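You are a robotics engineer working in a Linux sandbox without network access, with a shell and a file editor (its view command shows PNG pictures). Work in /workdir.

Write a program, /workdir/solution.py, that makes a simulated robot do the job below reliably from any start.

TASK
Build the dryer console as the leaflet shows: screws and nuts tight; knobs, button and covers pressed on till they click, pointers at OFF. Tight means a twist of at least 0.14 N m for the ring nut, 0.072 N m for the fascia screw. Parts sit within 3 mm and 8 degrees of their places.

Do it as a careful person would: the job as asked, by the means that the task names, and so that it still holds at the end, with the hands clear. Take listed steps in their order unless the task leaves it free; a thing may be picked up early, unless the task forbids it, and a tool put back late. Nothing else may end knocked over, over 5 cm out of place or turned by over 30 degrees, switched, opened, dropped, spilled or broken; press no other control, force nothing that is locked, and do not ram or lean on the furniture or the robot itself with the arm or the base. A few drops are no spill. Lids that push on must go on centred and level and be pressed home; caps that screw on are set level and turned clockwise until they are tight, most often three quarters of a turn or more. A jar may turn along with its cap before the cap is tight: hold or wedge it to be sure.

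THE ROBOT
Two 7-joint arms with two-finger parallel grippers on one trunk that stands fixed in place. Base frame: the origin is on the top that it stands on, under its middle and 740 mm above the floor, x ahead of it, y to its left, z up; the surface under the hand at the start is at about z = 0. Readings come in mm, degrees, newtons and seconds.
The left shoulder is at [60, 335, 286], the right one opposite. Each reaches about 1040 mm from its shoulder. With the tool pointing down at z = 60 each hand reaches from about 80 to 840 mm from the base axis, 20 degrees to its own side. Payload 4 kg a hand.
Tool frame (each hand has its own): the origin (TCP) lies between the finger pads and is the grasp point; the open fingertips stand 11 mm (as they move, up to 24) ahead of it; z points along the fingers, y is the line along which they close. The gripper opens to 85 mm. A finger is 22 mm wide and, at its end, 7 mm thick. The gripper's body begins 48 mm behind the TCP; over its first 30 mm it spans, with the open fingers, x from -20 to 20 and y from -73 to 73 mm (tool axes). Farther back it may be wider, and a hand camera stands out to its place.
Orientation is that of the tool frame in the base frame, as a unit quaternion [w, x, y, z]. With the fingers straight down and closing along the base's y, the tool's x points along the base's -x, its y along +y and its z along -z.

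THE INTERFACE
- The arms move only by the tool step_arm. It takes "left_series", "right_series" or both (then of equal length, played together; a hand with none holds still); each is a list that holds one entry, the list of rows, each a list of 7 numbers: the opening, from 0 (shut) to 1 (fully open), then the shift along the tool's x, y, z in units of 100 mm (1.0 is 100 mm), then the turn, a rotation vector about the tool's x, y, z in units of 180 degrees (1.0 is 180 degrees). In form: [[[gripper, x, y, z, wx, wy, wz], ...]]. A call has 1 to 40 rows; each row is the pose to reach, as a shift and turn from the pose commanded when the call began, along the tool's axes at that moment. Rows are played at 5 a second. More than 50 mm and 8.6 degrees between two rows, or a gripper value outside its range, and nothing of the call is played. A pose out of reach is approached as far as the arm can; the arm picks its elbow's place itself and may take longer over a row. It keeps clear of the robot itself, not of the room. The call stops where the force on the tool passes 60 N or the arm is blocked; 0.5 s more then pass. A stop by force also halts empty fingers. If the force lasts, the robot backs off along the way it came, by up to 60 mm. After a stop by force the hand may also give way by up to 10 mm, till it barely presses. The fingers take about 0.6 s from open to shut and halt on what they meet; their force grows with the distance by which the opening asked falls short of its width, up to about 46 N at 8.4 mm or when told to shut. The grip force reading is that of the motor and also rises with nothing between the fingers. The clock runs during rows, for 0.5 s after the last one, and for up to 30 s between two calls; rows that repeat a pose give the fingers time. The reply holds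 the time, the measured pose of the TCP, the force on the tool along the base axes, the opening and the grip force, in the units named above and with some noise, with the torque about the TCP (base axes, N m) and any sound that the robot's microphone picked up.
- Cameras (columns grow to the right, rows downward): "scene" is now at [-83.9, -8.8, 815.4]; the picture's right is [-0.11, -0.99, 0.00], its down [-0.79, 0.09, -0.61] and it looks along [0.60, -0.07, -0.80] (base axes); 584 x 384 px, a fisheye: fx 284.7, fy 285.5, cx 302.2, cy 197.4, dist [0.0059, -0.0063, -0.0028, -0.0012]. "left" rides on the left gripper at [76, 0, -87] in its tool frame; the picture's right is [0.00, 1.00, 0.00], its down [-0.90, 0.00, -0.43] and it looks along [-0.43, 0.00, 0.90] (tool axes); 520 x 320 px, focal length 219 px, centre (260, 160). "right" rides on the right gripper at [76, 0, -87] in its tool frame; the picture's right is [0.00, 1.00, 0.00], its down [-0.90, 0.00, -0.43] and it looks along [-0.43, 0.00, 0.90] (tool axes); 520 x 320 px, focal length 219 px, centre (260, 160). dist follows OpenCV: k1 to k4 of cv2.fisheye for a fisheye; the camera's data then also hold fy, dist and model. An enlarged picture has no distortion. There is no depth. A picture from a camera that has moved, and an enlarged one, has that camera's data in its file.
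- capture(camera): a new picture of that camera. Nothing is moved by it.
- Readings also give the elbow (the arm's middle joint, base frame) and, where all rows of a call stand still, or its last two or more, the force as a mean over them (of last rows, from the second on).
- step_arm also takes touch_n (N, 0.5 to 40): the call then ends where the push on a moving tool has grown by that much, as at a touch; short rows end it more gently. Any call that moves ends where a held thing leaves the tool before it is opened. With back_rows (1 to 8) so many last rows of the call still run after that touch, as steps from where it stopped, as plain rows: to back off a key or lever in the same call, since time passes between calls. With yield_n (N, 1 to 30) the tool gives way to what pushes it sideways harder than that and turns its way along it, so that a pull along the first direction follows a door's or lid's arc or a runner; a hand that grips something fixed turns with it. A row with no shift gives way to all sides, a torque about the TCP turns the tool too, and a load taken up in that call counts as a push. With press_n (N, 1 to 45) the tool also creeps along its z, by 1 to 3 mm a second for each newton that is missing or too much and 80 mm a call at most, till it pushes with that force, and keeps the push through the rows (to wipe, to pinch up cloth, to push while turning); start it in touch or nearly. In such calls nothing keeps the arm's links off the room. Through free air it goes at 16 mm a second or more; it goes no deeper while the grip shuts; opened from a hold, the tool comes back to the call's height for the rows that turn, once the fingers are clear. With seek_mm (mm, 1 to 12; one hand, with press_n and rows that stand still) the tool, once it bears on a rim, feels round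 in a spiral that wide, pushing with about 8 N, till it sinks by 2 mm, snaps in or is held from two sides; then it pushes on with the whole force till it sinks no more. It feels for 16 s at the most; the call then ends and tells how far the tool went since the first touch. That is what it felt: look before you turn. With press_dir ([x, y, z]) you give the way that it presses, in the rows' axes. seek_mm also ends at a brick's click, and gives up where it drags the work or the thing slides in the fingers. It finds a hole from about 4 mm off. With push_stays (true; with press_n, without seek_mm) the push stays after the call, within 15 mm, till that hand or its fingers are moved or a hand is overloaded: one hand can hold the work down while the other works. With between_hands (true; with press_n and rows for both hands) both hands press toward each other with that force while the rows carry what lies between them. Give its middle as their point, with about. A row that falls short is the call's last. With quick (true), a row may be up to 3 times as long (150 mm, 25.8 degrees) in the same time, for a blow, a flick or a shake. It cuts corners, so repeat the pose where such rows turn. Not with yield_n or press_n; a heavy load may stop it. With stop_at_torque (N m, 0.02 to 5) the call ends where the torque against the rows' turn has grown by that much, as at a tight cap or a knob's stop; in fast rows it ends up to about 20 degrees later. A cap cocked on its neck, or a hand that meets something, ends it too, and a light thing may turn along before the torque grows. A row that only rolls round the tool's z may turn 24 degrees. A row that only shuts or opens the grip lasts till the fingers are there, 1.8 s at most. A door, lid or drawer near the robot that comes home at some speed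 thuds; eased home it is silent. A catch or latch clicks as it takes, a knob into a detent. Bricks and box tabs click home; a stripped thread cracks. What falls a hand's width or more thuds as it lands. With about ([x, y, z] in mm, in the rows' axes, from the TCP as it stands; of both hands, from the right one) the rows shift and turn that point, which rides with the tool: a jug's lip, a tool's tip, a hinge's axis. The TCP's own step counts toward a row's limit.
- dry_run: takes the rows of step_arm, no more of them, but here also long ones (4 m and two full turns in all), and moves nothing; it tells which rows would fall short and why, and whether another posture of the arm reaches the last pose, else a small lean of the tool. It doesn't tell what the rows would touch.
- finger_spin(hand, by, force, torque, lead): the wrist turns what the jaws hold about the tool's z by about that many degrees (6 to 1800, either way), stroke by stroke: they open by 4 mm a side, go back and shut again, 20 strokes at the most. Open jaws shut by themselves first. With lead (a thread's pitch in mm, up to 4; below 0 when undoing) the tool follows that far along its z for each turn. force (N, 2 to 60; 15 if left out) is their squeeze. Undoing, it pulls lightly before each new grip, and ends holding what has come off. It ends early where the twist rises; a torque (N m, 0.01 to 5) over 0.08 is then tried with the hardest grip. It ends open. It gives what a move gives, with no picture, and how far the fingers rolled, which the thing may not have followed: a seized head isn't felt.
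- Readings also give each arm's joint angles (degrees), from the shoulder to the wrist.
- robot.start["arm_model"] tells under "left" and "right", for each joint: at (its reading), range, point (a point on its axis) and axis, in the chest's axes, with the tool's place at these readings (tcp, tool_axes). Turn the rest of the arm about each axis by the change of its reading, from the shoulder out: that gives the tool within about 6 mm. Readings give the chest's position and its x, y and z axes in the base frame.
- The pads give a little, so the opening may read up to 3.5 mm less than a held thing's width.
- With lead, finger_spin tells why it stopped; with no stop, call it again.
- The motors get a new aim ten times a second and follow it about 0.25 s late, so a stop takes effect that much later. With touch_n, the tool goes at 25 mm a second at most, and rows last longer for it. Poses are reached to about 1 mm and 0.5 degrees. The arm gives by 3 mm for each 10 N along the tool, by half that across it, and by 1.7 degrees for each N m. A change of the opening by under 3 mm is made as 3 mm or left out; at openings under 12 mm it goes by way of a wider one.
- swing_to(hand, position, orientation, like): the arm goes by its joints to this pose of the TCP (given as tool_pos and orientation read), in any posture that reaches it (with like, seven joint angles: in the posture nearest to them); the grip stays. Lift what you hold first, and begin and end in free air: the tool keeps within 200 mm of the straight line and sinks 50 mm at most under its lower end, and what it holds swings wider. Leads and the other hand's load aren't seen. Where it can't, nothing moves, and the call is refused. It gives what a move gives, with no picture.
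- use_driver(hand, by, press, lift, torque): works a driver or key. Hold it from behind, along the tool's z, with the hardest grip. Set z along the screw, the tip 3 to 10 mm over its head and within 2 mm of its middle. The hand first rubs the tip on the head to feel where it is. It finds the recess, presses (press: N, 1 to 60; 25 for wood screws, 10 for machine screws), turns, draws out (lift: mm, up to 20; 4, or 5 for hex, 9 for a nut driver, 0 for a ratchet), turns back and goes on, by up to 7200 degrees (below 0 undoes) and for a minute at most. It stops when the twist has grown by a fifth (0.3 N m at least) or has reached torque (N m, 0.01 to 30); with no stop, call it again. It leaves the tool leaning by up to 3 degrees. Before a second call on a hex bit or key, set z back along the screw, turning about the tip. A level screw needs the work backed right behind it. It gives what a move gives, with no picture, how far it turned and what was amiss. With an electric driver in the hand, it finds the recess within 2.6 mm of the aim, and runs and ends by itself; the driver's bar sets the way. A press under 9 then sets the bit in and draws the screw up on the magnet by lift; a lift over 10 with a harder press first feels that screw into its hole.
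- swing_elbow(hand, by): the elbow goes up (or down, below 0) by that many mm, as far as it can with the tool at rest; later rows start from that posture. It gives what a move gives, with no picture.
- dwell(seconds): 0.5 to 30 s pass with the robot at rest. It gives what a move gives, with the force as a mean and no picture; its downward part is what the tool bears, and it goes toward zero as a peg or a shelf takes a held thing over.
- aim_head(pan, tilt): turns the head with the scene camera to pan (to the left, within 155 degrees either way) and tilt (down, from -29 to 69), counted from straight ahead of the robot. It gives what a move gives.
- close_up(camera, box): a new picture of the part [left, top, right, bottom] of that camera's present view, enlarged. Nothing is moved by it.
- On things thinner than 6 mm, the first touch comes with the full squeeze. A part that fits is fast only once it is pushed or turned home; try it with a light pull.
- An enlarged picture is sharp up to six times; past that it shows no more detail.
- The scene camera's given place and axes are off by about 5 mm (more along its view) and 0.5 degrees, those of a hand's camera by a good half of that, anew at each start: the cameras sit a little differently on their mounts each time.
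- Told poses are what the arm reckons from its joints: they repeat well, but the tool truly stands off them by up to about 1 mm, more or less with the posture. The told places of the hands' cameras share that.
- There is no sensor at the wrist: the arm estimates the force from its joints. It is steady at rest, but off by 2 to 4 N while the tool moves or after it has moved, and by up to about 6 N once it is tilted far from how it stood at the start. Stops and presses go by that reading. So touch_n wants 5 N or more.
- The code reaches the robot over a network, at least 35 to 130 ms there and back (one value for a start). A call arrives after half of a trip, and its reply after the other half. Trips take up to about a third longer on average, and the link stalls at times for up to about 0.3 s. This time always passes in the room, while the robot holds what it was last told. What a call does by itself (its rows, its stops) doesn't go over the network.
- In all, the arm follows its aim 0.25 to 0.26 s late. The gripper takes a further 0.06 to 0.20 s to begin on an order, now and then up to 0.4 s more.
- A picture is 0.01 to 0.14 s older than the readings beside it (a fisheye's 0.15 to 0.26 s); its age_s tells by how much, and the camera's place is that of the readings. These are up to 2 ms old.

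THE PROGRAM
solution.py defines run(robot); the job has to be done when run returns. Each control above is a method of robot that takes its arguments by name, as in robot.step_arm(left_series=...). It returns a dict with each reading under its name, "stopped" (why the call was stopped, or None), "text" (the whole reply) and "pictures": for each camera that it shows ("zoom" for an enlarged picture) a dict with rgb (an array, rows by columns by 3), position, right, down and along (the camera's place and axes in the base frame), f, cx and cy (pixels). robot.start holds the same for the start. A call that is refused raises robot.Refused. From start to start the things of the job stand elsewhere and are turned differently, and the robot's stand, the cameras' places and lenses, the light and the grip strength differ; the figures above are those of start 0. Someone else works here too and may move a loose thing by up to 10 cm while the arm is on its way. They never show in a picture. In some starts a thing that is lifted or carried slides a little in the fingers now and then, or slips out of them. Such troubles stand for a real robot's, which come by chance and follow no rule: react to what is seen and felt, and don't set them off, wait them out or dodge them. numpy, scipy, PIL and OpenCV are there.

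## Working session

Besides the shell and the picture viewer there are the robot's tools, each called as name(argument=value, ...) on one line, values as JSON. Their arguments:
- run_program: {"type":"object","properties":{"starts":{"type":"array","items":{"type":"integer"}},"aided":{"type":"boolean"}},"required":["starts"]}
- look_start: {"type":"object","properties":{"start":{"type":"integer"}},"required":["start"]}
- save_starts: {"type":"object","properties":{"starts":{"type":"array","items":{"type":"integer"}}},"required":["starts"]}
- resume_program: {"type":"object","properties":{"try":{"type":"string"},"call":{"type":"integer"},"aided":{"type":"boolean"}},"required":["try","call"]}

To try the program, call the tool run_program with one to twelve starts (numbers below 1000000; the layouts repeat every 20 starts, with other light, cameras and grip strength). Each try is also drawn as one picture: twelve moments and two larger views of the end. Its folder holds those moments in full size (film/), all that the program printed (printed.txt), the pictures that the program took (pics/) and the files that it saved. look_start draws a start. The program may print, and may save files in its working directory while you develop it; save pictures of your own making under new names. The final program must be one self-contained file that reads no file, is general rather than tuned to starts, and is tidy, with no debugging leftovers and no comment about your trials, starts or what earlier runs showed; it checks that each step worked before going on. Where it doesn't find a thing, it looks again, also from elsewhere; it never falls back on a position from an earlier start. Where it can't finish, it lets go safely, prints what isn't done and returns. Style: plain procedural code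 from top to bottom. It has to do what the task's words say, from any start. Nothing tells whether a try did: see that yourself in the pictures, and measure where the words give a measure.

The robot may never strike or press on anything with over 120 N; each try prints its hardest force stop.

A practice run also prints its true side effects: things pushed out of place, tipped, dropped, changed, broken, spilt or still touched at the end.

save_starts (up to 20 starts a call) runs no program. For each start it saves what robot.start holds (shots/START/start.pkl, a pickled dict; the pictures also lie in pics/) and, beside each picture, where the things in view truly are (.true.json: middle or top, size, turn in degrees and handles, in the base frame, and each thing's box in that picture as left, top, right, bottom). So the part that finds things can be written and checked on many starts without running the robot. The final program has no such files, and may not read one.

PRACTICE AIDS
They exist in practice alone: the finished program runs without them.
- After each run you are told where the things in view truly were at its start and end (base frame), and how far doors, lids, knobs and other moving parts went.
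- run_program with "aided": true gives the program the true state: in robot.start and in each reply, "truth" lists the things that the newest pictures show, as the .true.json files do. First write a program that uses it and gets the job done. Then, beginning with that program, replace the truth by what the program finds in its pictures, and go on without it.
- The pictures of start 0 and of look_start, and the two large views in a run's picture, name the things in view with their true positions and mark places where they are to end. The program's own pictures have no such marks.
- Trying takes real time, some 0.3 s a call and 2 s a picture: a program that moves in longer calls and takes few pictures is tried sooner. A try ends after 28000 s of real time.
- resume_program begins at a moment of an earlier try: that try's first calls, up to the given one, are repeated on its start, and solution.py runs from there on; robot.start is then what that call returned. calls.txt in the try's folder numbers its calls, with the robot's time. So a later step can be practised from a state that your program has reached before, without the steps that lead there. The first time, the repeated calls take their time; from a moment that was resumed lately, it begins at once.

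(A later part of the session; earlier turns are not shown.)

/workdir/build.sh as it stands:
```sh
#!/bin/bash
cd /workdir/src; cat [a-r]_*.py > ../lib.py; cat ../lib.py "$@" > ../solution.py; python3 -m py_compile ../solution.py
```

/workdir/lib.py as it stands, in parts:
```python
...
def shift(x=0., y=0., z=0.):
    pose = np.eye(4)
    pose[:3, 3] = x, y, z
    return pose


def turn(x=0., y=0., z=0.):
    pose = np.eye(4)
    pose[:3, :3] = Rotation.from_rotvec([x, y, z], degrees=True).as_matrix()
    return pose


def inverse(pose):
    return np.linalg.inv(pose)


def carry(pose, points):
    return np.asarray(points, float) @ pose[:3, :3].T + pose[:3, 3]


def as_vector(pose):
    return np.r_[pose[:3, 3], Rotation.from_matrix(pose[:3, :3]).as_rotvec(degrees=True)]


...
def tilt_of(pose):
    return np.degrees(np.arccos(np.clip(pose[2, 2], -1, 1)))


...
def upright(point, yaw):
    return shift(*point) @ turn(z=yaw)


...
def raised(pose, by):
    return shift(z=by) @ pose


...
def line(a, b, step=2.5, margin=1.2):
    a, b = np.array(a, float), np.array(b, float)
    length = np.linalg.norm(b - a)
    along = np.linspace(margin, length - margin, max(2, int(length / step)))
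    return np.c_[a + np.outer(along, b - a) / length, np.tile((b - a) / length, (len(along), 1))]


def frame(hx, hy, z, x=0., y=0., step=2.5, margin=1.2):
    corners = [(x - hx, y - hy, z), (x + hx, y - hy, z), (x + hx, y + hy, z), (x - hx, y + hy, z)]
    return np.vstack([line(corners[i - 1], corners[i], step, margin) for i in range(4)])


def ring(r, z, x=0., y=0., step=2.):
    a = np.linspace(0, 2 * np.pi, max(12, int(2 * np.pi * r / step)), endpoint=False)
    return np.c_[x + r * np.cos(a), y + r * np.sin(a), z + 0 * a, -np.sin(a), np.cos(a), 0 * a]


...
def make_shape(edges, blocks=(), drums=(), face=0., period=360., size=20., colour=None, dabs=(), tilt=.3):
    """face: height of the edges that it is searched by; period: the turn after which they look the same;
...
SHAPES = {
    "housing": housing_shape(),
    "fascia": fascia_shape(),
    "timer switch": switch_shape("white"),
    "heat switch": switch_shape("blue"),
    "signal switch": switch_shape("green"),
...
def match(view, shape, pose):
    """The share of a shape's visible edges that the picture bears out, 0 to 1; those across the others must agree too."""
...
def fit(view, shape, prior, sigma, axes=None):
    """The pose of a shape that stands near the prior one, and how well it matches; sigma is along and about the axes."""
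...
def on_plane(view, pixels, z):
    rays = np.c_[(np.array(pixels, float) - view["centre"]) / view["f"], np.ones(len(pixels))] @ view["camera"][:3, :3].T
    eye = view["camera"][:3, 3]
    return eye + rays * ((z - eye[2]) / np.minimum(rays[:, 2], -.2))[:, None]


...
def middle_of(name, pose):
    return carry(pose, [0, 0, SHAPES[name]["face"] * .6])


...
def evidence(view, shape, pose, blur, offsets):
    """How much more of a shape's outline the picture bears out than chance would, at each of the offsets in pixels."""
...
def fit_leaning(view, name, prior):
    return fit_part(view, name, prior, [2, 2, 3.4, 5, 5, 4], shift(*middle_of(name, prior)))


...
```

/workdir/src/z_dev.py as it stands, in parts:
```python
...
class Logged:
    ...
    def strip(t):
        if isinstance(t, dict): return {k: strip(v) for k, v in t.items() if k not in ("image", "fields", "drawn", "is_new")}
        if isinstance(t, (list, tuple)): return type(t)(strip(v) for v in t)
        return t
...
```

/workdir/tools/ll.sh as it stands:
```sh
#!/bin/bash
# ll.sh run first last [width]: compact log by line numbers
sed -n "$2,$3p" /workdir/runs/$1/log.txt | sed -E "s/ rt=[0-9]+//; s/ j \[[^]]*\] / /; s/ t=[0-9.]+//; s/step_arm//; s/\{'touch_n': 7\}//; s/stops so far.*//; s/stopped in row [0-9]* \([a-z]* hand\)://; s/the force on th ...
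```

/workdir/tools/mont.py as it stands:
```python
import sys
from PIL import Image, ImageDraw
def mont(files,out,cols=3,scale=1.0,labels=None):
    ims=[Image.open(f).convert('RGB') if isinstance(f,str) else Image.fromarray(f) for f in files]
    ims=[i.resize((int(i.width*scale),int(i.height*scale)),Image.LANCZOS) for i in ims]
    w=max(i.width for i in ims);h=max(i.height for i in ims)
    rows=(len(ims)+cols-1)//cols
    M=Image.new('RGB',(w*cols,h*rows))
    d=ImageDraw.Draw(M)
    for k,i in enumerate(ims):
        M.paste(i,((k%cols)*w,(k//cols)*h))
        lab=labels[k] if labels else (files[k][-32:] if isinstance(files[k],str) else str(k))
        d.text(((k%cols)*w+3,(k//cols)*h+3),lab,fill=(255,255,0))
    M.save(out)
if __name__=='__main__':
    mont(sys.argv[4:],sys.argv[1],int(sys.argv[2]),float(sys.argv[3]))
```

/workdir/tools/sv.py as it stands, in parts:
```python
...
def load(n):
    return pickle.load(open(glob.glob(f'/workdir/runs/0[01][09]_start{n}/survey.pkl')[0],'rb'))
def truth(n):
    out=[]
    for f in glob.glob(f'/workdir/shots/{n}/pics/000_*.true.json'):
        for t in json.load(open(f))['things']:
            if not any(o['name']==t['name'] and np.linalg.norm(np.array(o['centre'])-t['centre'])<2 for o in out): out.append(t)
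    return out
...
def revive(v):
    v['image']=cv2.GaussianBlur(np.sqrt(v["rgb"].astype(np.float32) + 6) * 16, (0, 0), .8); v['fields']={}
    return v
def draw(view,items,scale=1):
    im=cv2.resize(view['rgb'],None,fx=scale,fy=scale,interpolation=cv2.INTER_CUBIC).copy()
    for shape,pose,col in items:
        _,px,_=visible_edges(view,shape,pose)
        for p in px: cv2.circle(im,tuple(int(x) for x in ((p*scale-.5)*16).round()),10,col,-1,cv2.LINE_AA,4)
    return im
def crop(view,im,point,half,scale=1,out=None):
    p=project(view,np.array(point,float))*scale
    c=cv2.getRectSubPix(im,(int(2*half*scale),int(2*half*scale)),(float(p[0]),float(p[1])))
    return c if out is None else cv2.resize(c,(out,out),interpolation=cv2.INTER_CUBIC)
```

View /workdir/view/a.png

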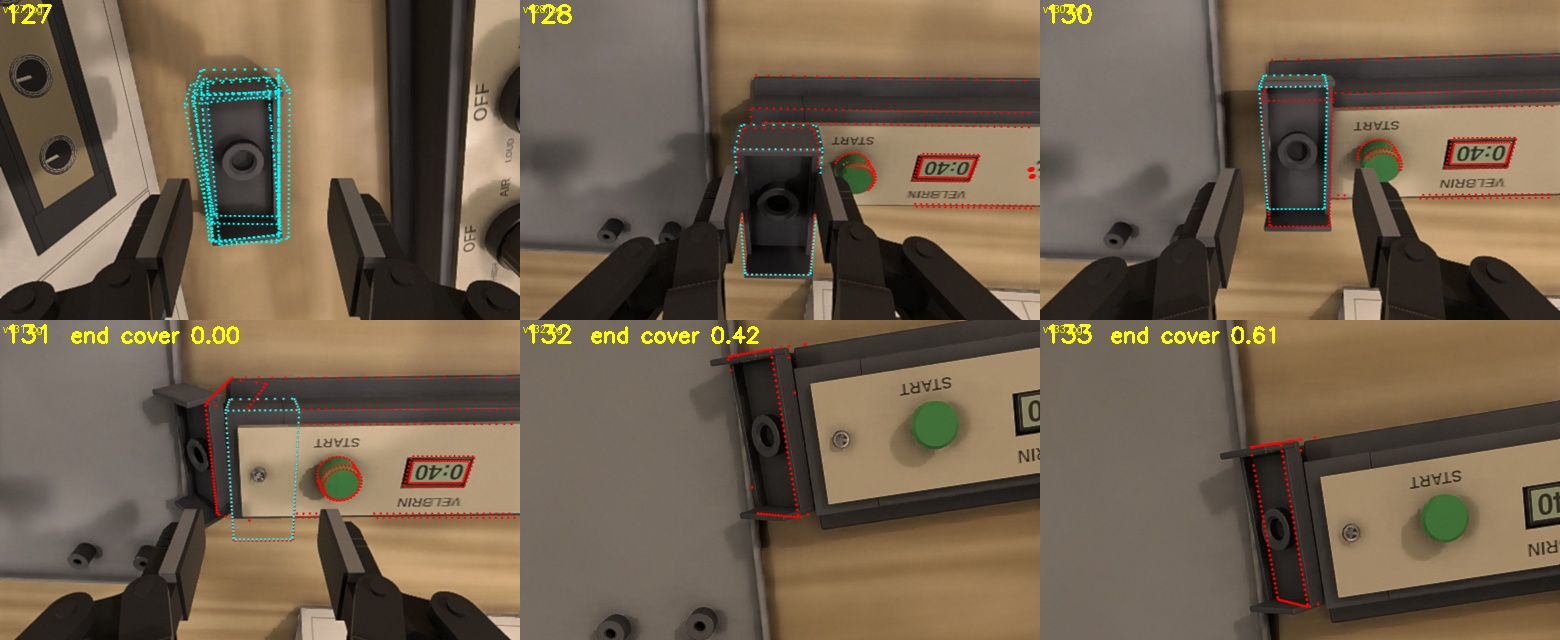

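```bash
cd /workdir; cat tools/sv.py; cat /tmp/b4.sh; cat /tmp/b5.sh; grep -n "tumbled.*50[0-9]\. *-[45][0-9]\." runs/040_start58/log.txt | head; grep "v127\|v134" runs/040_start60/log.txt | cut -c1-120
```

```text
import sys,pickle,glob,json
sys.path.insert(0,'/workdir'); sys.path.insert(0,'/workdir/tools')
import numpy as np, cv2
from mont import mont
def load(n):
    return pickle.load(open(glob.glob(f'/workdir/runs/0[01][09]_start{n}/survey.pkl')[0],'rb'))
def truth(n):
    out=[]
    for f in glob.glob(f'/workdir/shots/{n}/pics/000_*.true.json'):
        for t in json.load(open(f))['things']:
            if not any(o['name']==t['name'] and np.linalg.norm(np.array(o['centre'])-t['centre'])<2 for o in out): out.append(t)
    return out
import lib
from lib import *
def revive(v):
    v['image']=cv2.GaussianBlur(np.sqrt(v["rgb"].astype(np.float32) + 6) * 16, (0, 0), .8); v['fields']={}
    return v
def draw(view,items,scale=1):
    im=cv2.resize(view['rgb'],None,fx=scale,fy=scale,interpolation=cv2.INTER_CUBIC).copy()
    for shape,pose,col in items:
        _,px,_=visible_edges(view,shape,pose)
        for p in px: cv2.circle(im,tuple(int(x) for x in ((p*scale-.5)*16).round()),10,col,-1,cv2.LINE_AA,4)
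    return im
def crop(view,im,point,half,scale=1,out=None):
    p=project(view,np.array(point,float))*scale
    c=cv2.getRectSubPix(im,(int(2*half*scale),int(2*half*scale)),(float(p[0]),float(p[1])))
    return c if out is None else cv2.resize(c,(out,out),interpolation=cv2.INTER_CUBIC)
cd /workdir; rm -f /tmp/bad*.png; export OMP_NUM_THREADS=1 OPENBLAS_NUM_THREADS=1; (python3 /tmp/b4.py 0 > /tmp/o0 2>&1 & python3 /tmp/b4.py 1 > /tmp/o1 2>&1; wait); cat /tmp/o0 /tmp/o1 | grep -v '^ *$'; python3 tools/mont.py view/a.png 6 1 /tmp/bad*.png
cd /workdir; rm -f /tmp/bad*.png; export OMP_NUM_THREADS=1 OPENBLAS_NUM_THREADS=1; (python3 /tmp/b5.py 0 > /tmp/o0 2>&1 & python3 /tmp/b5.py 1 > /tmp/o1 2>&1; wait); cat /tmp/o0 /tmp/o1 | grep -v '^ *$'; python3 tools/mont.py view/a.png 8 1 /tmp/bad*.png
155:   tumbled v038 time display [506. -50.  33.] q=0.06 [505. -55.  37.] tilt 60 col 0.80
252:   tumbled v100 time display [467. -57.   0.] q=0.20 [506. -51.  33.] tilt 79 col 0.80
   fit v127 end cover q=0.47 [ 383.8 -177.9    1.2   15.8    3.1 -178.9] d [-8.1 -3.1 -1.3 -1.4 -2.7  0.8] W
   fit v127 end cover q=0.51 [ 380.8 -178.2   -0.9    8.4    9.1 -174.8] d [-1.9 -1.3 -2.   3.6  4.6  4.8] W
   fit v127 end cover q=0.49 [ 385.7 -179.5   -0.8    1.3   -0.7 -179.6] d [-4.2 -4.1 -3.  -3.8  6.6  1. ] W
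   fit v127 end cover q=0.71 [ 381.6 -183.6   -9.6    2.8    4.1  179.8] d [-3.5 -3.6 -8.8 -2.1  2.6 -0.5] W
   fit v127 end cover q=0.50 [ 384.4 -172.2   -2.5   15.4   17.7 -177.2] d [-7.5  0.5 -5.1  7.9 -2.6  2.3] W
   fit v127 end cover q=0.53 [ 384.6 -170.4   -3.8   15.2   27.  -175.4] d [ 0.3  0.4 -1.6  6.   0.1  1.1] W
   fit v134 end cover q=0.78 [482.7 100.    8.2 -42.8  32.4  89.9] d [ 3.3  1.4  0.1 11.5  3.   0.4] W
   fit v134 end cover q=0.76 [482.8 100.1   7.8 -42.   30.9  90.9] d [ 0.  -0.1 -0.1  1.5 -0.   0.8] W
   fit v134 end cover q=0.78 [482.6 100.    8.2 -42.8  32.5  89.8] d [ 3.3  1.5  0.1 11.4  3.   0.3] W
   fit v134 end cover q=0.77 [482.8 100.1   7.8 -42.   30.9  90.9] d [ 0.  -0.2 -0.1  1.6 -0.   0.9] W
   fit v134 end cover q=0.77 [482.8 100.    8.  -42.5  31.7  90.4] d [ 3.3  1.4  0.1 12.1  3.   0.9] W
   fit v134 end cover q=0.76 [482.8 100.1   7.8 -41.9  30.8  91. ] d [ 0.  -0.  -0.   1.   0.   0.4] W
```

```bash
cd /workdir; cat /tmp/b4.py; ./build.sh; cat > /tmp/c1.py <<'E'
import sys; sys.path.insert(0,'/workdir/tools')
from sv import *
np.set_printoptions(precision=2,suppress=True)
sh=SHAPES['end cover']; ims=[]
for n,prior in ((127,upright([383,-179,0],180)),(128,None),(130,None),(134,None)):
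    v=revive(pickle.load(open(f'runs/040_start60/v{n}.pkl','rb')))
    f=[f for f in v['fits'] if f[0]=='end cover'][0]
    prior=f[4] if prior is None else prior
    v['covers']=f[6]
    for flip in (np.eye(4), shift(z=22)@turn(y=180), shift(z=34)@turn(y=180)):
        p,q=fit_leaning(v,'end cover',prior@flip); p,q=fit_leaning(v,'end cover',p)
        print(n,as_vector(p),round(tilt_of(p)),round(q,2),evidence(v,sh,p,.5,np.zeros((1,2))), carry(p,sh['edges'][:,:3])[:,2].min().round(1))
        ims.append(crop(v,draw(v,[(sh,p,(255,0,0))],2),middle_of('end cover',prior),100,2))
cv2.imwrite('view/a.png',np.vstack([np.hstack(ims[i::3]) for i in range(3)])[...,::-1])
E
python3 /tmp/c1.py
```

```text
import sys,time; sys.path.insert(0,'/workdir/tools')
from sv import *
import lib
np.set_printoptions(precision=0,suppress=True,linewidth=170)
D=pickle.load(open('/tmp/drops.pkl','rb'))
exec(open('/tmp/ft.py').read())
MID={'buzzer':13,'time display':16.5,'start switch':21.5,'ring nut':4,'control knob':13,'start button':6.5,'end cover':11}
rng=np.random.default_rng(0); ims=[]; good=0; n=0
for i,d in enumerate(D):
    if d['name']=='fascia' or i%2!=int(sys.argv[1]): continue
    PLACE.clear(); PLACE.update(d['PLACE']); LOOSE[:]=d['LOOSE']; name=d['name']; shape=SHAPES[name]; update_console()
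    c=np.array(d['t']['centre']); vs=[v for _,v in d['closes'] if in_sight(v,c[None],60)[0]]
    if not vs: continue
    v=revive(dict(vs[0])); eye=v['camera'][:3,3]
    point=on_plane(v,project(v,[c]),0)[0]+np.r_[rng.normal(0,5,2),0]
    level=level_at(point + (eye - point) * RIM_Z / eye[2])
    v['covers']=v['covers']+things()
    t=time.time(); pose,q=seek_tumbled(v,name,point)
    e=carry(pose,[0,0,MID.get(name,28)])-c; dt=tilt_of(pose)-d['t'].get('tilt',0)
    if name=='ring nut': dt=min(dt,180-tilt_of(pose)-d['t'].get('tilt',0),key=abs)
    ok=np.linalg.norm(e[:2])<7 and abs(e[2])<8 and abs(dt)<9; good+=ok; n+=1
    col=colour_share(v,shape|dict(dabs=shape['dabs']*[.8,.8,.7]),pose)
    print(f"{i}:{q:.2f}/{evidence(v,shape,pose,.5,np.zeros((1,2)))[0]/shape['size']:.1f}" if ok else f"\nBAD {i} {name} q={q:.2f} col {col:.1f} e={e} tilt {tilt_of(pose):.0f}/{d['t'].get('tilt',0)} {time.time()-t:.0f}s\n",end=' ',flush=True)
    if not ok or q<.5:
        im=crop(v,draw(v,[(shape,pose,(255,0,0))]),c,90,1,250); cv2.putText(im,str(i),(2,14),0,.5,(255,255,0),2); cv2.imwrite(f'/tmp/bad{i:02d}.png',im[...,::-1])
print('\n',good,n)
127 [ 381.58 -183.64   -9.72    2.82    4.2   179.83] 3 0.72 [43.13] -12.1
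127 [ 382.41 -179.3    21.23  179.58    0.02   -2.26] 179 0.62 [34.75] -1.5
127 [ 382.01 -180.85   16.14  179.85    0.03   -1.64] 179 0.59 [29.63] -6.3
128 [464.79  77.22  53.96  -0.16   3.3   99.81] 3 0.56 [24.51] 51.9
128 [ 468.1    76.72   78.89  135.77 -116.97    0.73] 179 0.51 [20.14] 56.4
128 [ 474.73   79.88   88.51 -135.95  115.29   -5.15] 176 0.6 [28.36] 63.8
130 [475.91  77.4   32.67   1.44  10.63  97.33] 9 0.72 [46.77] 25.7
130 [ 477.13   80.95   51.25  129.12 -114.12  -11.68] 169 0.6 [30.89] 22.1
130 [ 479.47   82.74   51.64  125.51 -109.37   -8.5 ] 165 0.61 [26.] 19.6
134 [482.86 100.1    7.8  -41.99  30.72  91.07] 46 0.76 [29.13] -6.7
134 [479.79 114.48  24.53  99.12 -90.18  56.36] 123 0.6 [23.76] -4.2
134 [478.02 120.66  31.23 108.47 -99.71  45.09] 137 0.54 [19.3] 1.1
```

View /workdir/view/a.png

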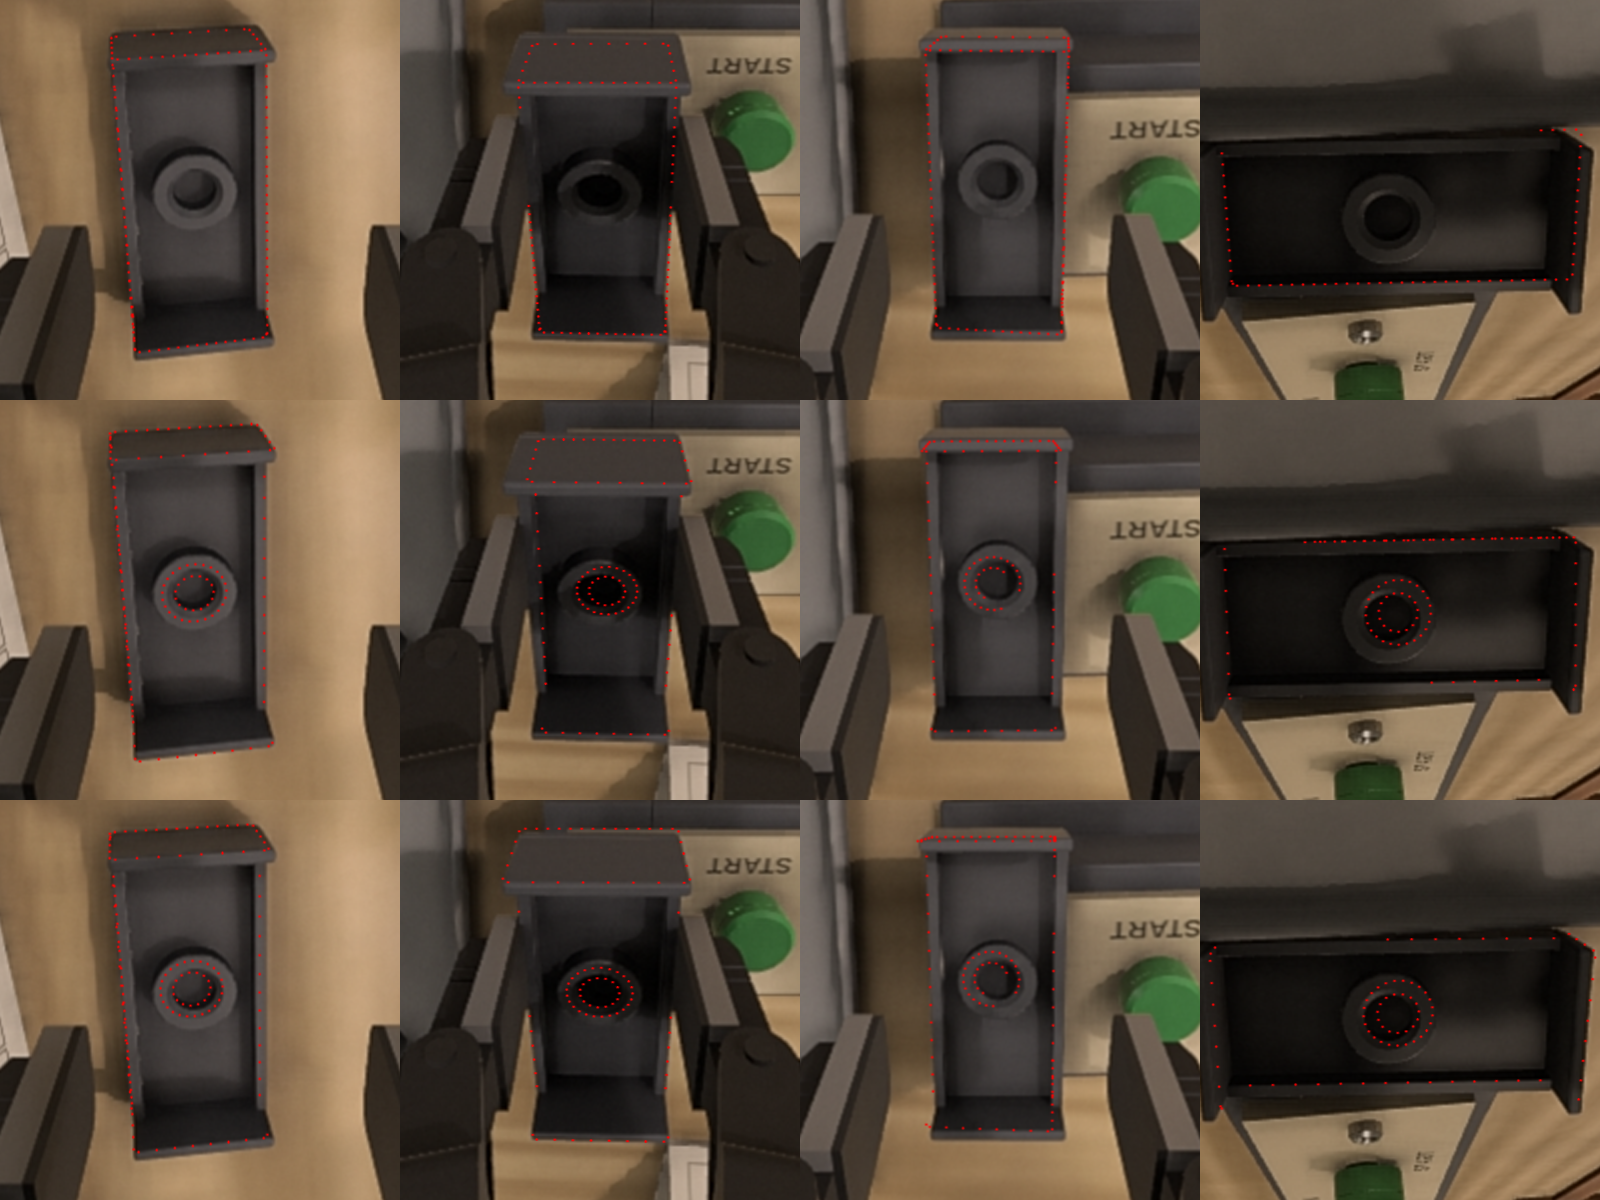

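```bash
cd /workdir; cat > /tmp/c2.py <<'E'
import sys; sys.path.insert(0,'/workdir/tools')
from sv import *
np.set_printoptions(precision=2,suppress=True)
def cover(ro=10.5,ri=5.6,rz=12,sz=12,wx=14.8,ly=36.7):
    edges = [frame(17.65, 39.65, 22), ring(ro, rz), ring(ri, rz)] + [line((x, -36, sz), (x, 36, sz), 5.) for x in (-17.65, 17.65,-wx,wx)]
    edges += [line((-17.65, y, 0), (17.65, y, 0), 4.) for y in (-39.65, 39.65,-ly,ly)]
    edges += [line((x, y, 0), (x, y, 22), 4.) for x in (-17.65, 17.65) for y in (-39.65, 39.65)]
    blocks = [(-17.8, 17.8, -39.8, 39.8, max(rz,sz), 22), (-17.8, 17.8, ly, 39.8, 0, 22), (-17.8, 17.8, -39.8, -ly, 0, 22)]
    return make_shape(edges, blocks, [], 22., 180., 45., "dark", [(x, y, 22) for x in (-10, 10) for y in range(-30, 31, 15)], 4.)
if __name__=="__main__":
  V=[]
  for n,prior in ((127,upright([382.4,-179.3,0],180)),(128,None),(130,None)):
    v=revive(pickle.load(open(f'runs/040_start60/v{n}.pkl','rb')))
    f=[f for f in v['fits'] if f[0]=='end cover'][0]
    prior=f[4] if prior is None else prior
    if n==130: prior=raised(prior,10)
    v['covers']=f[6][:1]; V.append([v,prior@shift(z=22)@turn(y=180)])
  P=dict(ro=10.5,ri=5.6,rz=12,sz=12,wx=14.8,ly=36.7)
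  for it in range(4):
    sh=cover(**P)
    for i,e in enumerate(V):
        e[1],q=max((fit(e[0],sh,e[1],[2,2,.3,.3,.3,2] if i==0 else [3,3,4,4,4,2]) for _ in range(4)),key=match_of); print(as_vector(e[1]@turn(y=180)),round(q,2))
    for k in P:
        vals=P[k]+np.arange(-2,2.01,.25)*(2 if k.endswith('z') else 1)
        sc=[sum(match(v,cover(**(P|{k:x})),p) for v,p in V) for x in vals]
        P[k]=float(vals[np.argmax(sc)])
    print(P)
  sh=cover(**P)
  cv2.imwrite('view/a.png',np.hstack([crop(v,draw(v,[(sh,p,(255,0,0))],2),middle_of('end cover',p),100,2) for v,p in V])[...,::-1])
E
python3 /tmp/c2.py
```

```text
[ 382.29 -178.99   21.88    0.27   -0.06 -179.63] 0.75
[472.71  79.33  86.07  -2.1   -1.16  98.46] 0.61
[483.91  80.37  63.35   6.02   7.17  97.03] 0.72
{'ro': 10.5, 'ri': 6.85, 'rz': 11.5, 'sz': 11.5, 'wx': 14.8, 'ly': 36.7}
[ 382.23 -179.04   21.76    0.42   -0.21 -179.68] 0.79
[474.75  79.87  88.65  -3.88  -1.81  99.3 ] 0.67
[483.92  80.38  63.26   6.15   7.33  97.01] 0.74
{'ro': 10.25, 'ri': 6.85, 'rz': 11.5, 'sz': 12.0, 'wx': 14.8, 'ly': 36.7}
[ 382.21 -179.01   21.78    0.64   -0.27 -179.65] 0.79
[474.84  79.91  88.77  -3.93  -1.86  99.31] 0.7
[484.33  80.4   63.14   7.23   8.39  96.87] 0.73
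{'ro': 10.25, 'ri': 6.6, 'rz': 11.5, 'sz': 12.0, 'wx': 14.8, 'ly': 36.7}
[ 382.21 -178.98   21.81    0.82   -0.28 -179.64] 0.79
[474.84  79.93  88.79  -3.96  -1.84  99.3 ] 0.7
[484.2   80.37  63.23   6.83   7.94  96.9 ] 0.74
{'ro': 10.25, 'ri': 6.6, 'rz': 11.5, 'sz': 12.0, 'wx': 14.8, 'ly': 36.7}
```

View /workdir/view/a.png

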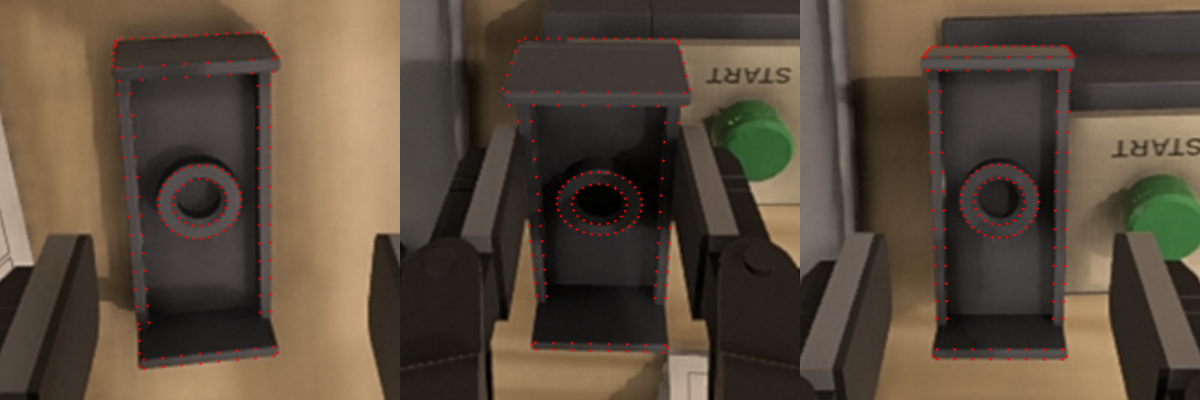

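```bash
cd /workdir; for n in 234 264 487 950 1185; do sed -n "$((n-3)),$((n+2))p" runs/040_start54/log.txt | sed -E "s/ rt=[0-9]+//; s/ t=[0-9.]+//; s/F \[[^]]*\]//; s/ +/ /g" | cut -c1-130; echo; done; grep -l "swing_to REFUSED" runs/0[34]*/log.txt; python3 - <<'E'
import sys; sys.path.insert(0,'/workdir/tools')
from sv import *
for n in (0,1,2):
    for t in truth(n):
        if 'rest' in t['name'] or t['name']=='fascia': print(t)
print(sorted({t['name'] for n in range(20) for t in truth(n)}))
E
```

```text
198 swing<stand_up swing_to l [353.3, 75.9, 150.6] w 33.9 42.4 j [41, 22, 1, 111, 0, 47, 1] 
199 travel<travel step_arm l 3 [362.3, 96.0, 150.2] w 33.9 42.4 j [39, 22, 2, 112, -1, 46, 2] 
200 swing<travel swing_to l [362.7, 95.7, 150.0] w 33.9 42.1 j [44, 12, 3, 137, 37, 7, -1] 
201 swing_to REFUSED it found no way there; nothing moved
202 put_back<bring step_arm l 1 [362.7, 95.8, 149.8] w 33.9 42.6 j [44, 12, 3, 137, 37, 7, -1] 
203 travel<travel step_arm l 10 [351.9, 75.5, 150.5] w 33.9 42.4 j [28, 23, -17, 111, 9, 47, -8] 

220 swing<stand_up swing_to l [353.7, 75.3, 150.9] w 33.9 42.7 j [41, 22, 0, 111, 0, 47, 1] 
221 travel<travel step_arm l 3 [361.5, 95.3, 150.3] w 33.9 42.2 j [38, 22, 1, 112, -1, 46, 2] 
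222 swing<travel swing_to l [361.1, 94.8, 150.5] w 33.9 42.3 j [42, 12, 1, 137, 38, 7, -2] 
223 swing_to REFUSED it found no way there; nothing moved
224 put_back<bring step_arm l 1 [361.2, 95.2, 150.1] w 33.9 42.4 j [42, 12, 1, 137, 38, 7, -2] 
225 travel<travel step_arm l 10 [354.1, 75.1, 150.1] w 33.9 42.3 j [28, 24, -17, 110, 9, 47, -8] 

389 swing<stand_up swing_to l [360.1, 78.9, 150.9] w 44.1 42.3 j [40, 22, 0, 110, 0, 47, 0] 
390 travel<travel step_arm l 3 [359.3, 91.6, 149.6] w 44.1 43.0 j [38, 22, 0, 112, 0, 46, 1] 
391 swing<travel swing_to l [359.2, 91.4, 149.7] w 44.1 42.7 j [43, 12, 2, 137, 37, 7, -2] 
392 swing_to REFUSED it found no way there; nothing moved
393 put_back<bring step_arm l 1 [359.3, 91.6, 149.4] w 44.1 42.8 j [43, 12, 2, 137, 37, 7, -2] 
394 travel<travel step_arm l 10 [360.4, 78.8, 150.9] w 44.1 42.7 j [27, 24, -17, 110, 9, 48, -8] 

778 take<bring step_arm r 1 [407.1, -45.6, 25.9] w 8.7 42.2 j [21, 46, -15, 100, -4, 40, -65] 
779 travel<travel step_arm r 14 [520.6, -482.9, 147.6] w 8.7 43.1 j [-26, 34, -11, 92, 8, 55, -6] 
780 swing<travel swing_to r [520.2, -483.0, 148.4] w 8.7 42.6 j [-20, 22, -6, 122, 40, 11, -10] 
781 swing_to REFUSED it found no way there; nothing moved
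782 put_back<bring step_arm r 1 [520.2, -482.9, 149.9] w 8.7 42.8 j [-20, 22, -6, 122, 40, 12, -10] 
783 travel<put_back step_arm r 14 [406.8, -45.6, 150.9] w 8.7 42.7 j [16, 34, -21, 95, -2, 57, -70] 

1008 take<bring step_arm r 1 [486.7, -131.1, 63.7] w 8.7 42.9 j [12, 38, -6, 106, -18, 33, -92] 
1009 travel<travel step_arm r 14 [520.2, -482.7, 151.0] w 8.7 42.8 j [-27, 34, -14, 92, 9, 56, -8] 
1010 swing<travel swing_to r [520.4, -482.6, 150.5] w 8.7 42.3 j [-22, 22, -8, 122, 44, 12, -13] 
1011 swing_to REFUSED it found no way there; nothing moved
1012 put_back<bring step_arm r 1 [520.4, -482.6, 150.5] w 8.7 42.6 j [-22, 22, -8, 122, 44, 12, -13] 
1013 travel<put_back step_arm r 20 [485.1, -130.8, 151.5] w 8.7 42.3 j [8, 30, -12, 101, -11, 46, -100] 

runs/037_start37/log.txt
runs/040_start54/log.txt
['buzzer', 'console fascia', 'console housing', 'control knob', 'dryer console leaflet', 'end cover', 'fascia rest', 'fascia screw', 'heat switch', 'knob tray', 'ring nut', 'signal switch', 'start button', 'start switch', 'switch tray', 'time display', 'timer switch']
```

```bash
cd /workdir; python3 - <<'E'
import re,glob
import numpy as np
for f in sorted(glob.glob('runs/0[34]*/log.txt')):
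    L=open(f).read().split('\n'); out=[]
    for i,l in enumerate(L):
        if 'feel_down<drag_clear' in l:
            def best(rng):
                c=[]
                for j in rng:
                    m=re.match(r'\s+(fit|speck|tumbled) v\d+ ([a-z ]*)(?:\[[^]]*\] )?q=([-\d.]+) \[([^]]*)\]',L[j])
                    if m and 'housing' not in m[2]: c.append((float(m[3]),m[2].strip(),np.array(m[4].split(),float)[:2]))
                    elif c and not m: break
                return max(c,key=lambda c:c[0]) if c else None
            a,b=best(range(i,i-14,-1)),best(range(i,min(i+20,len(L))))
            if a and b: out.append(f"{a[1][:8] or 'screw'} {np.linalg.norm(a[2]-b[2]):.0f}({b[0]:.1f})")
    if out: print(f[5:-8],', '.join(out)[:300])
E
```

```text
033_start32 screw 7(0.2), screw 5(0.2), screw 5(0.3)
037_start37 timer sw 20(0.4)
040_start51 end cove 1(0.5), end cove 2(0.5)
040_start53 heat swi 1(0.8), heat swi 0(0.8), heat swi 0(0.8), heat swi 0(0.8), heat swi 0(0.8), heat swi 1(0.8), heat swi 1(0.8), heat swi 1(0.8), heat swi 1(0.8), heat swi 0(0.8), heat swi 0(0.8), heat swi 0(0.8), heat swi 0(0.8), heat swi 0(0.8), heat swi 1(0.8), heat swi 1(0.8), heat swi 2(0.8), heat swi 0(
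040_start60 start sw 17(0.8)
040_start62 signal s 25(0.8), signal s 26(0.8)
```

```bash
cd /workdir; python3 - <<'E'
import sys; sys.path.insert(0,'/workdir/tools')
from sv import *
np.set_printoptions(precision=1,suppress=True)
k=0
for n in range(20):
    T=[t for t in truth(n) if 'rest' in t['name'] or t['name']=='console fascia']
    if len(T)>1 and k<2: k+=1; print(n,[{a:b for a,b in t.items() if a!='box'} for t in T])
v=revive(pickle.load(open('runs/040_start66/p09.pkl','rb')))
F=upright([658.7,-247.8,0],97.4)
px=np.array([[1102,198],[1114,197],[1118,275],[1133,273],[1369,163],[1383,161],[1372,246],[1386,245]])
px=(px-[832,0])/.8
print(carry(inverse(F),on_plane(v,px,16)))
print(carry(inverse(F),on_plane(v,(np.array([[1125,222],[1131,244],[1405,187],[1407,210]])-[832,0])/.8,5)))
E
tools/ll.sh 040_start66 306 345 130 | grep -v "speck.*q=0\.[0-3]\|speck.*q=-\|post q=0\.[0-5]\|swing" | head -30; tools/ll.sh 040_start66 426 480 130 | grep -v "speck.*q=0\.[0-3]\|speck.*q=-\|post q=0\.[0-5]\|swing" | head -30
```

```text
16 [{'name': 'console fascia', 'centre': [635.0, -144.0, 19.0], 'size': [444.0, 58.0, 5.0], 'yaw': 81.0, 'tilt': 0, 'foot_top_z': [16.0, 21.0]}, {'name': 'fascia rest', 'centre': [634.0, -144.0, 8.0], 'size': [300.0, 80.0, 16.0], 'yaw': 81.0, 'tilt': 0, 'foot_top_z': [0.0, 16.0]}]
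[[ 140.6  -39.7   16. ]
 [ 129.1  -39.2   16. ]
 [ 143.    37.4   16. ]
 [ 127.6   37.3   16. ]
 [-111.   -39.2   16. ]
 [-123.8  -39.4   16. ]
 [-110.9   40.    16. ]
 [-124.5   40.7   16. ]]
[[ 128.2  -13.     5. ]
 [ 127.2    9.8    5. ]
 [-148.2  -11.7    5. ]
 [-149.9   11.     5. ]]
DROPPED at [ 489. -424. 145.] 14
252 line_up r 1 [489.3, -423.8, 144.6] F [-2.2, -0.3, 0.0] w 0.0 33.1 
!! MISHAP FORCED DROP
 speck v052 [ 383. -341. 4.] q=0.67 [ 393.2 -339.5 1.7 0. -76. 0. ]
 SURVEY p10 [('end cover', 525, 442, 0.5), ('fascia sc', 271, -24, 0.73), ('start but', 438, 68, 0.68), ('post', 374, 120, 0.73), 
 plan right w 16.8 lean 0 hand [272. -23. 25. 216. 0. -0.] target [146. 0. 40. 0. -76. 0.] 0.1s
265 travel<approach r 14 [270.8, -23.8, 68.1] F [-2.1, 0.9, 2.6] w 16.8 0.0 
 speck v053 [264. -28. 4.] q=0.80 [272.4 -23.1 1.7 27.8 -72.4 35.6]
 plan left w 26.5 lean 0 hand [263. -22. 25. 117. 0. -0.] target [146. 0. 40. 0. -76. 0.] 0.5s
267 travel<travel r 14 [468.2, -423.4, 241.3] F [-2.6, 0.9, -0.7] w 16.8 0.0 
268 travel<approach l 16 [262.1, -21.5, 70.6] F [0.9, -1.6, 2.4] w 26.7 0.0 
 speck v054 [266. -29. 4.] q=0.75 [272.1 -21.9 1.7 27.8 -72.4 35.6]
 plan right w 16.8 lean 0 hand [273. -21. 25. 222. 0. -0.] target [146. 0. 40. 0. -76. 0.] 0.1s
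270 travel<travel l 13 [470.8, 400.3, 239.8] F [2.0, 1.4, 1.4] w 26.7 0.0 
271 travel<approach r 14 [273.6, -20.4, 70.3] F [-1.4, 0.3, 0.1] w 16.8 0.0 
 speck v055 [266. -27. 4.] q=0.87 [272.2 -23.3 1.7 27.8 -72.4 35.6]
 plan left w 26.5 lean 0 hand [263. -22. 25. 117. 0. -0.] target [146. 0. 40. 0. -76. 0.] 0.5s
273 travel<travel r 13 [469.2, -421.9, 239.4] F [-3.1, -0.5, -1.0] w 16.8 0.1 
274 travel<approach l 15 [262.1, -23.3, 72.0] F [0.5, -0.3, 0.7] w 26.5 0.0 
 speck v056 [266. -29. 4.] q=0.77 [272.3 -22. 1.7 27.8 -72.4 35.6]
!! MISHAP no grip on it is free
 speck v057 [ 388. -338. 4.] q=0.78 [ 392.8 -340.1 1.7 4. -75.9 5.1]
== step 8 screw call 344
 plan right w 16.8 lean 0 hand [272. -23. 25. 216. 0. -0.] target [146. 0. 40. 0. -76. 0.] 0.1s
345 travel<approach r 15 [273.4, -22.0, 69.6] F [-2.8, -0.1, 0.7] w 18.3 0.1 
 speck v072 [265. -28. 4.] q=0.87 [272.5 -23.1 1.7 27.8 -72.4 35.6]
 plan right w 26.5 lean 0 hand [265. -26. 25. 297. 0. -0.] target [146. 0. 40. 0. -76. 0.] 0.5s
347 travel<approach r 14 [265.7, -25.7, 70.0] F [-1.4, 1.0, 0.5] w 26.5 0.1 
 speck v073 [266. -29. 4.] q=0.78 [272.2 -23.6 1.7 23.8 -73.3 30.5]
 plan right w 16.8 lean 0 hand [273. -23. 25. 216. 0. -0.] target [146. 0. 40. 0. -76. 0.] 0.1s
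349 travel<approach r 15 [273.1, -22.1, 69.9] F [-2.1, -1.3, 1.6] w 16.4 0.1 
 speck v074 [266. -28. 4.] q=0.84 [272. -23.2 1.7 27.8 -72.4 35.6]
 plan left w 26.5 lean 0 hand [263. -22. 25. 117. 0. -0.] target [146. 0. 40. 0. -76. 0.] 0.4s
351 travel<travel r 14 [468.5, -424.0, 240.9] F [-0.7, 0.7, 0.5] w 16.4 0.0 
352 travel<approach l 13 [262.6, -22.2, 70.0] F [2.0, -1.1, 0.9] w 26.7 0.1 
 speck v075 [266. -29. 4.] q=0.80 [272.1 -21.6 1.7 27.8 -72.4 35.6]
!! MISHAP no grip on it is free
 speck v077 [263. -29. 4.] q=0.75 [270.6 -22.9 1.7 27.8 -72.4 35.6]
 SURVEY p12 [('end cover', 525, 442, 0.5), ('end cover', 783, -383, 0.46), ('ring nut', 570, 119, 0.72), ('ring nut', 636, 117, 0.
 plan left w 26.5 lean 0 hand [263. -25. 25. 117. 0. -0.] target [146. 0. 40. 0. -76. 0.] 0.4s
363 travel<approach l 12 [262.9, -25.5, 70.2] F [1.7, 1.9, 2.1] w 26.0 0.0 
 speck v078 [265. -28. 4.] q=0.78 [272.4 -22.5 1.7 23.8 -73.3 30.5]
 plan right w 16.8 lean 0 hand [273. -22. 25. 216. 0. -0.] target [146. 0. 40. 0. -76. 0.] 0.1s
365 travel<travel l 13 [468.9, 401.6, 239.3] F [1.1, -1.0, 0.5] w 26.0 0.2 
366 travel<approach r 14 [272.0, -22.3, 69.2] F [-0.7, -1.0, -0.9] w 16.4 0.0 
 speck v079 [266. -27. 4.] q=0.81 [271.9 -23.2 1.7 27.8 -72.4 35.6]
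 plan left w 26.5 lean 0 hand [263. -22. 25. 117. 0. -0.] target [146. 0. 40. 0. -76. 0.] 0.5s
368 travel<travel r 14 [470.1, -423.7, 240.4] F [-2.2, 0.2, 0.4] w 16.4 0.1 
369 travel<approach l 13 [262.9, -23.1, 68.2] F [2.1, 0.4, 2.6] w 26.0 0.0 
 speck v080 [266. -29. 4.] q=0.79 [272.3 -21.7 1.7 27.8 -72.4 35.6]
 plan right w 16.8 lean 0 hand [273. -21. 25. 222. 0. -0.] target [146. 0. 40. 0. -76. 0.] 0.1s
371 travel<travel l 14 [469.1, 402.1, 239.2] F [1.2, -0.1, 0.8] w 26.0 0.1 
```

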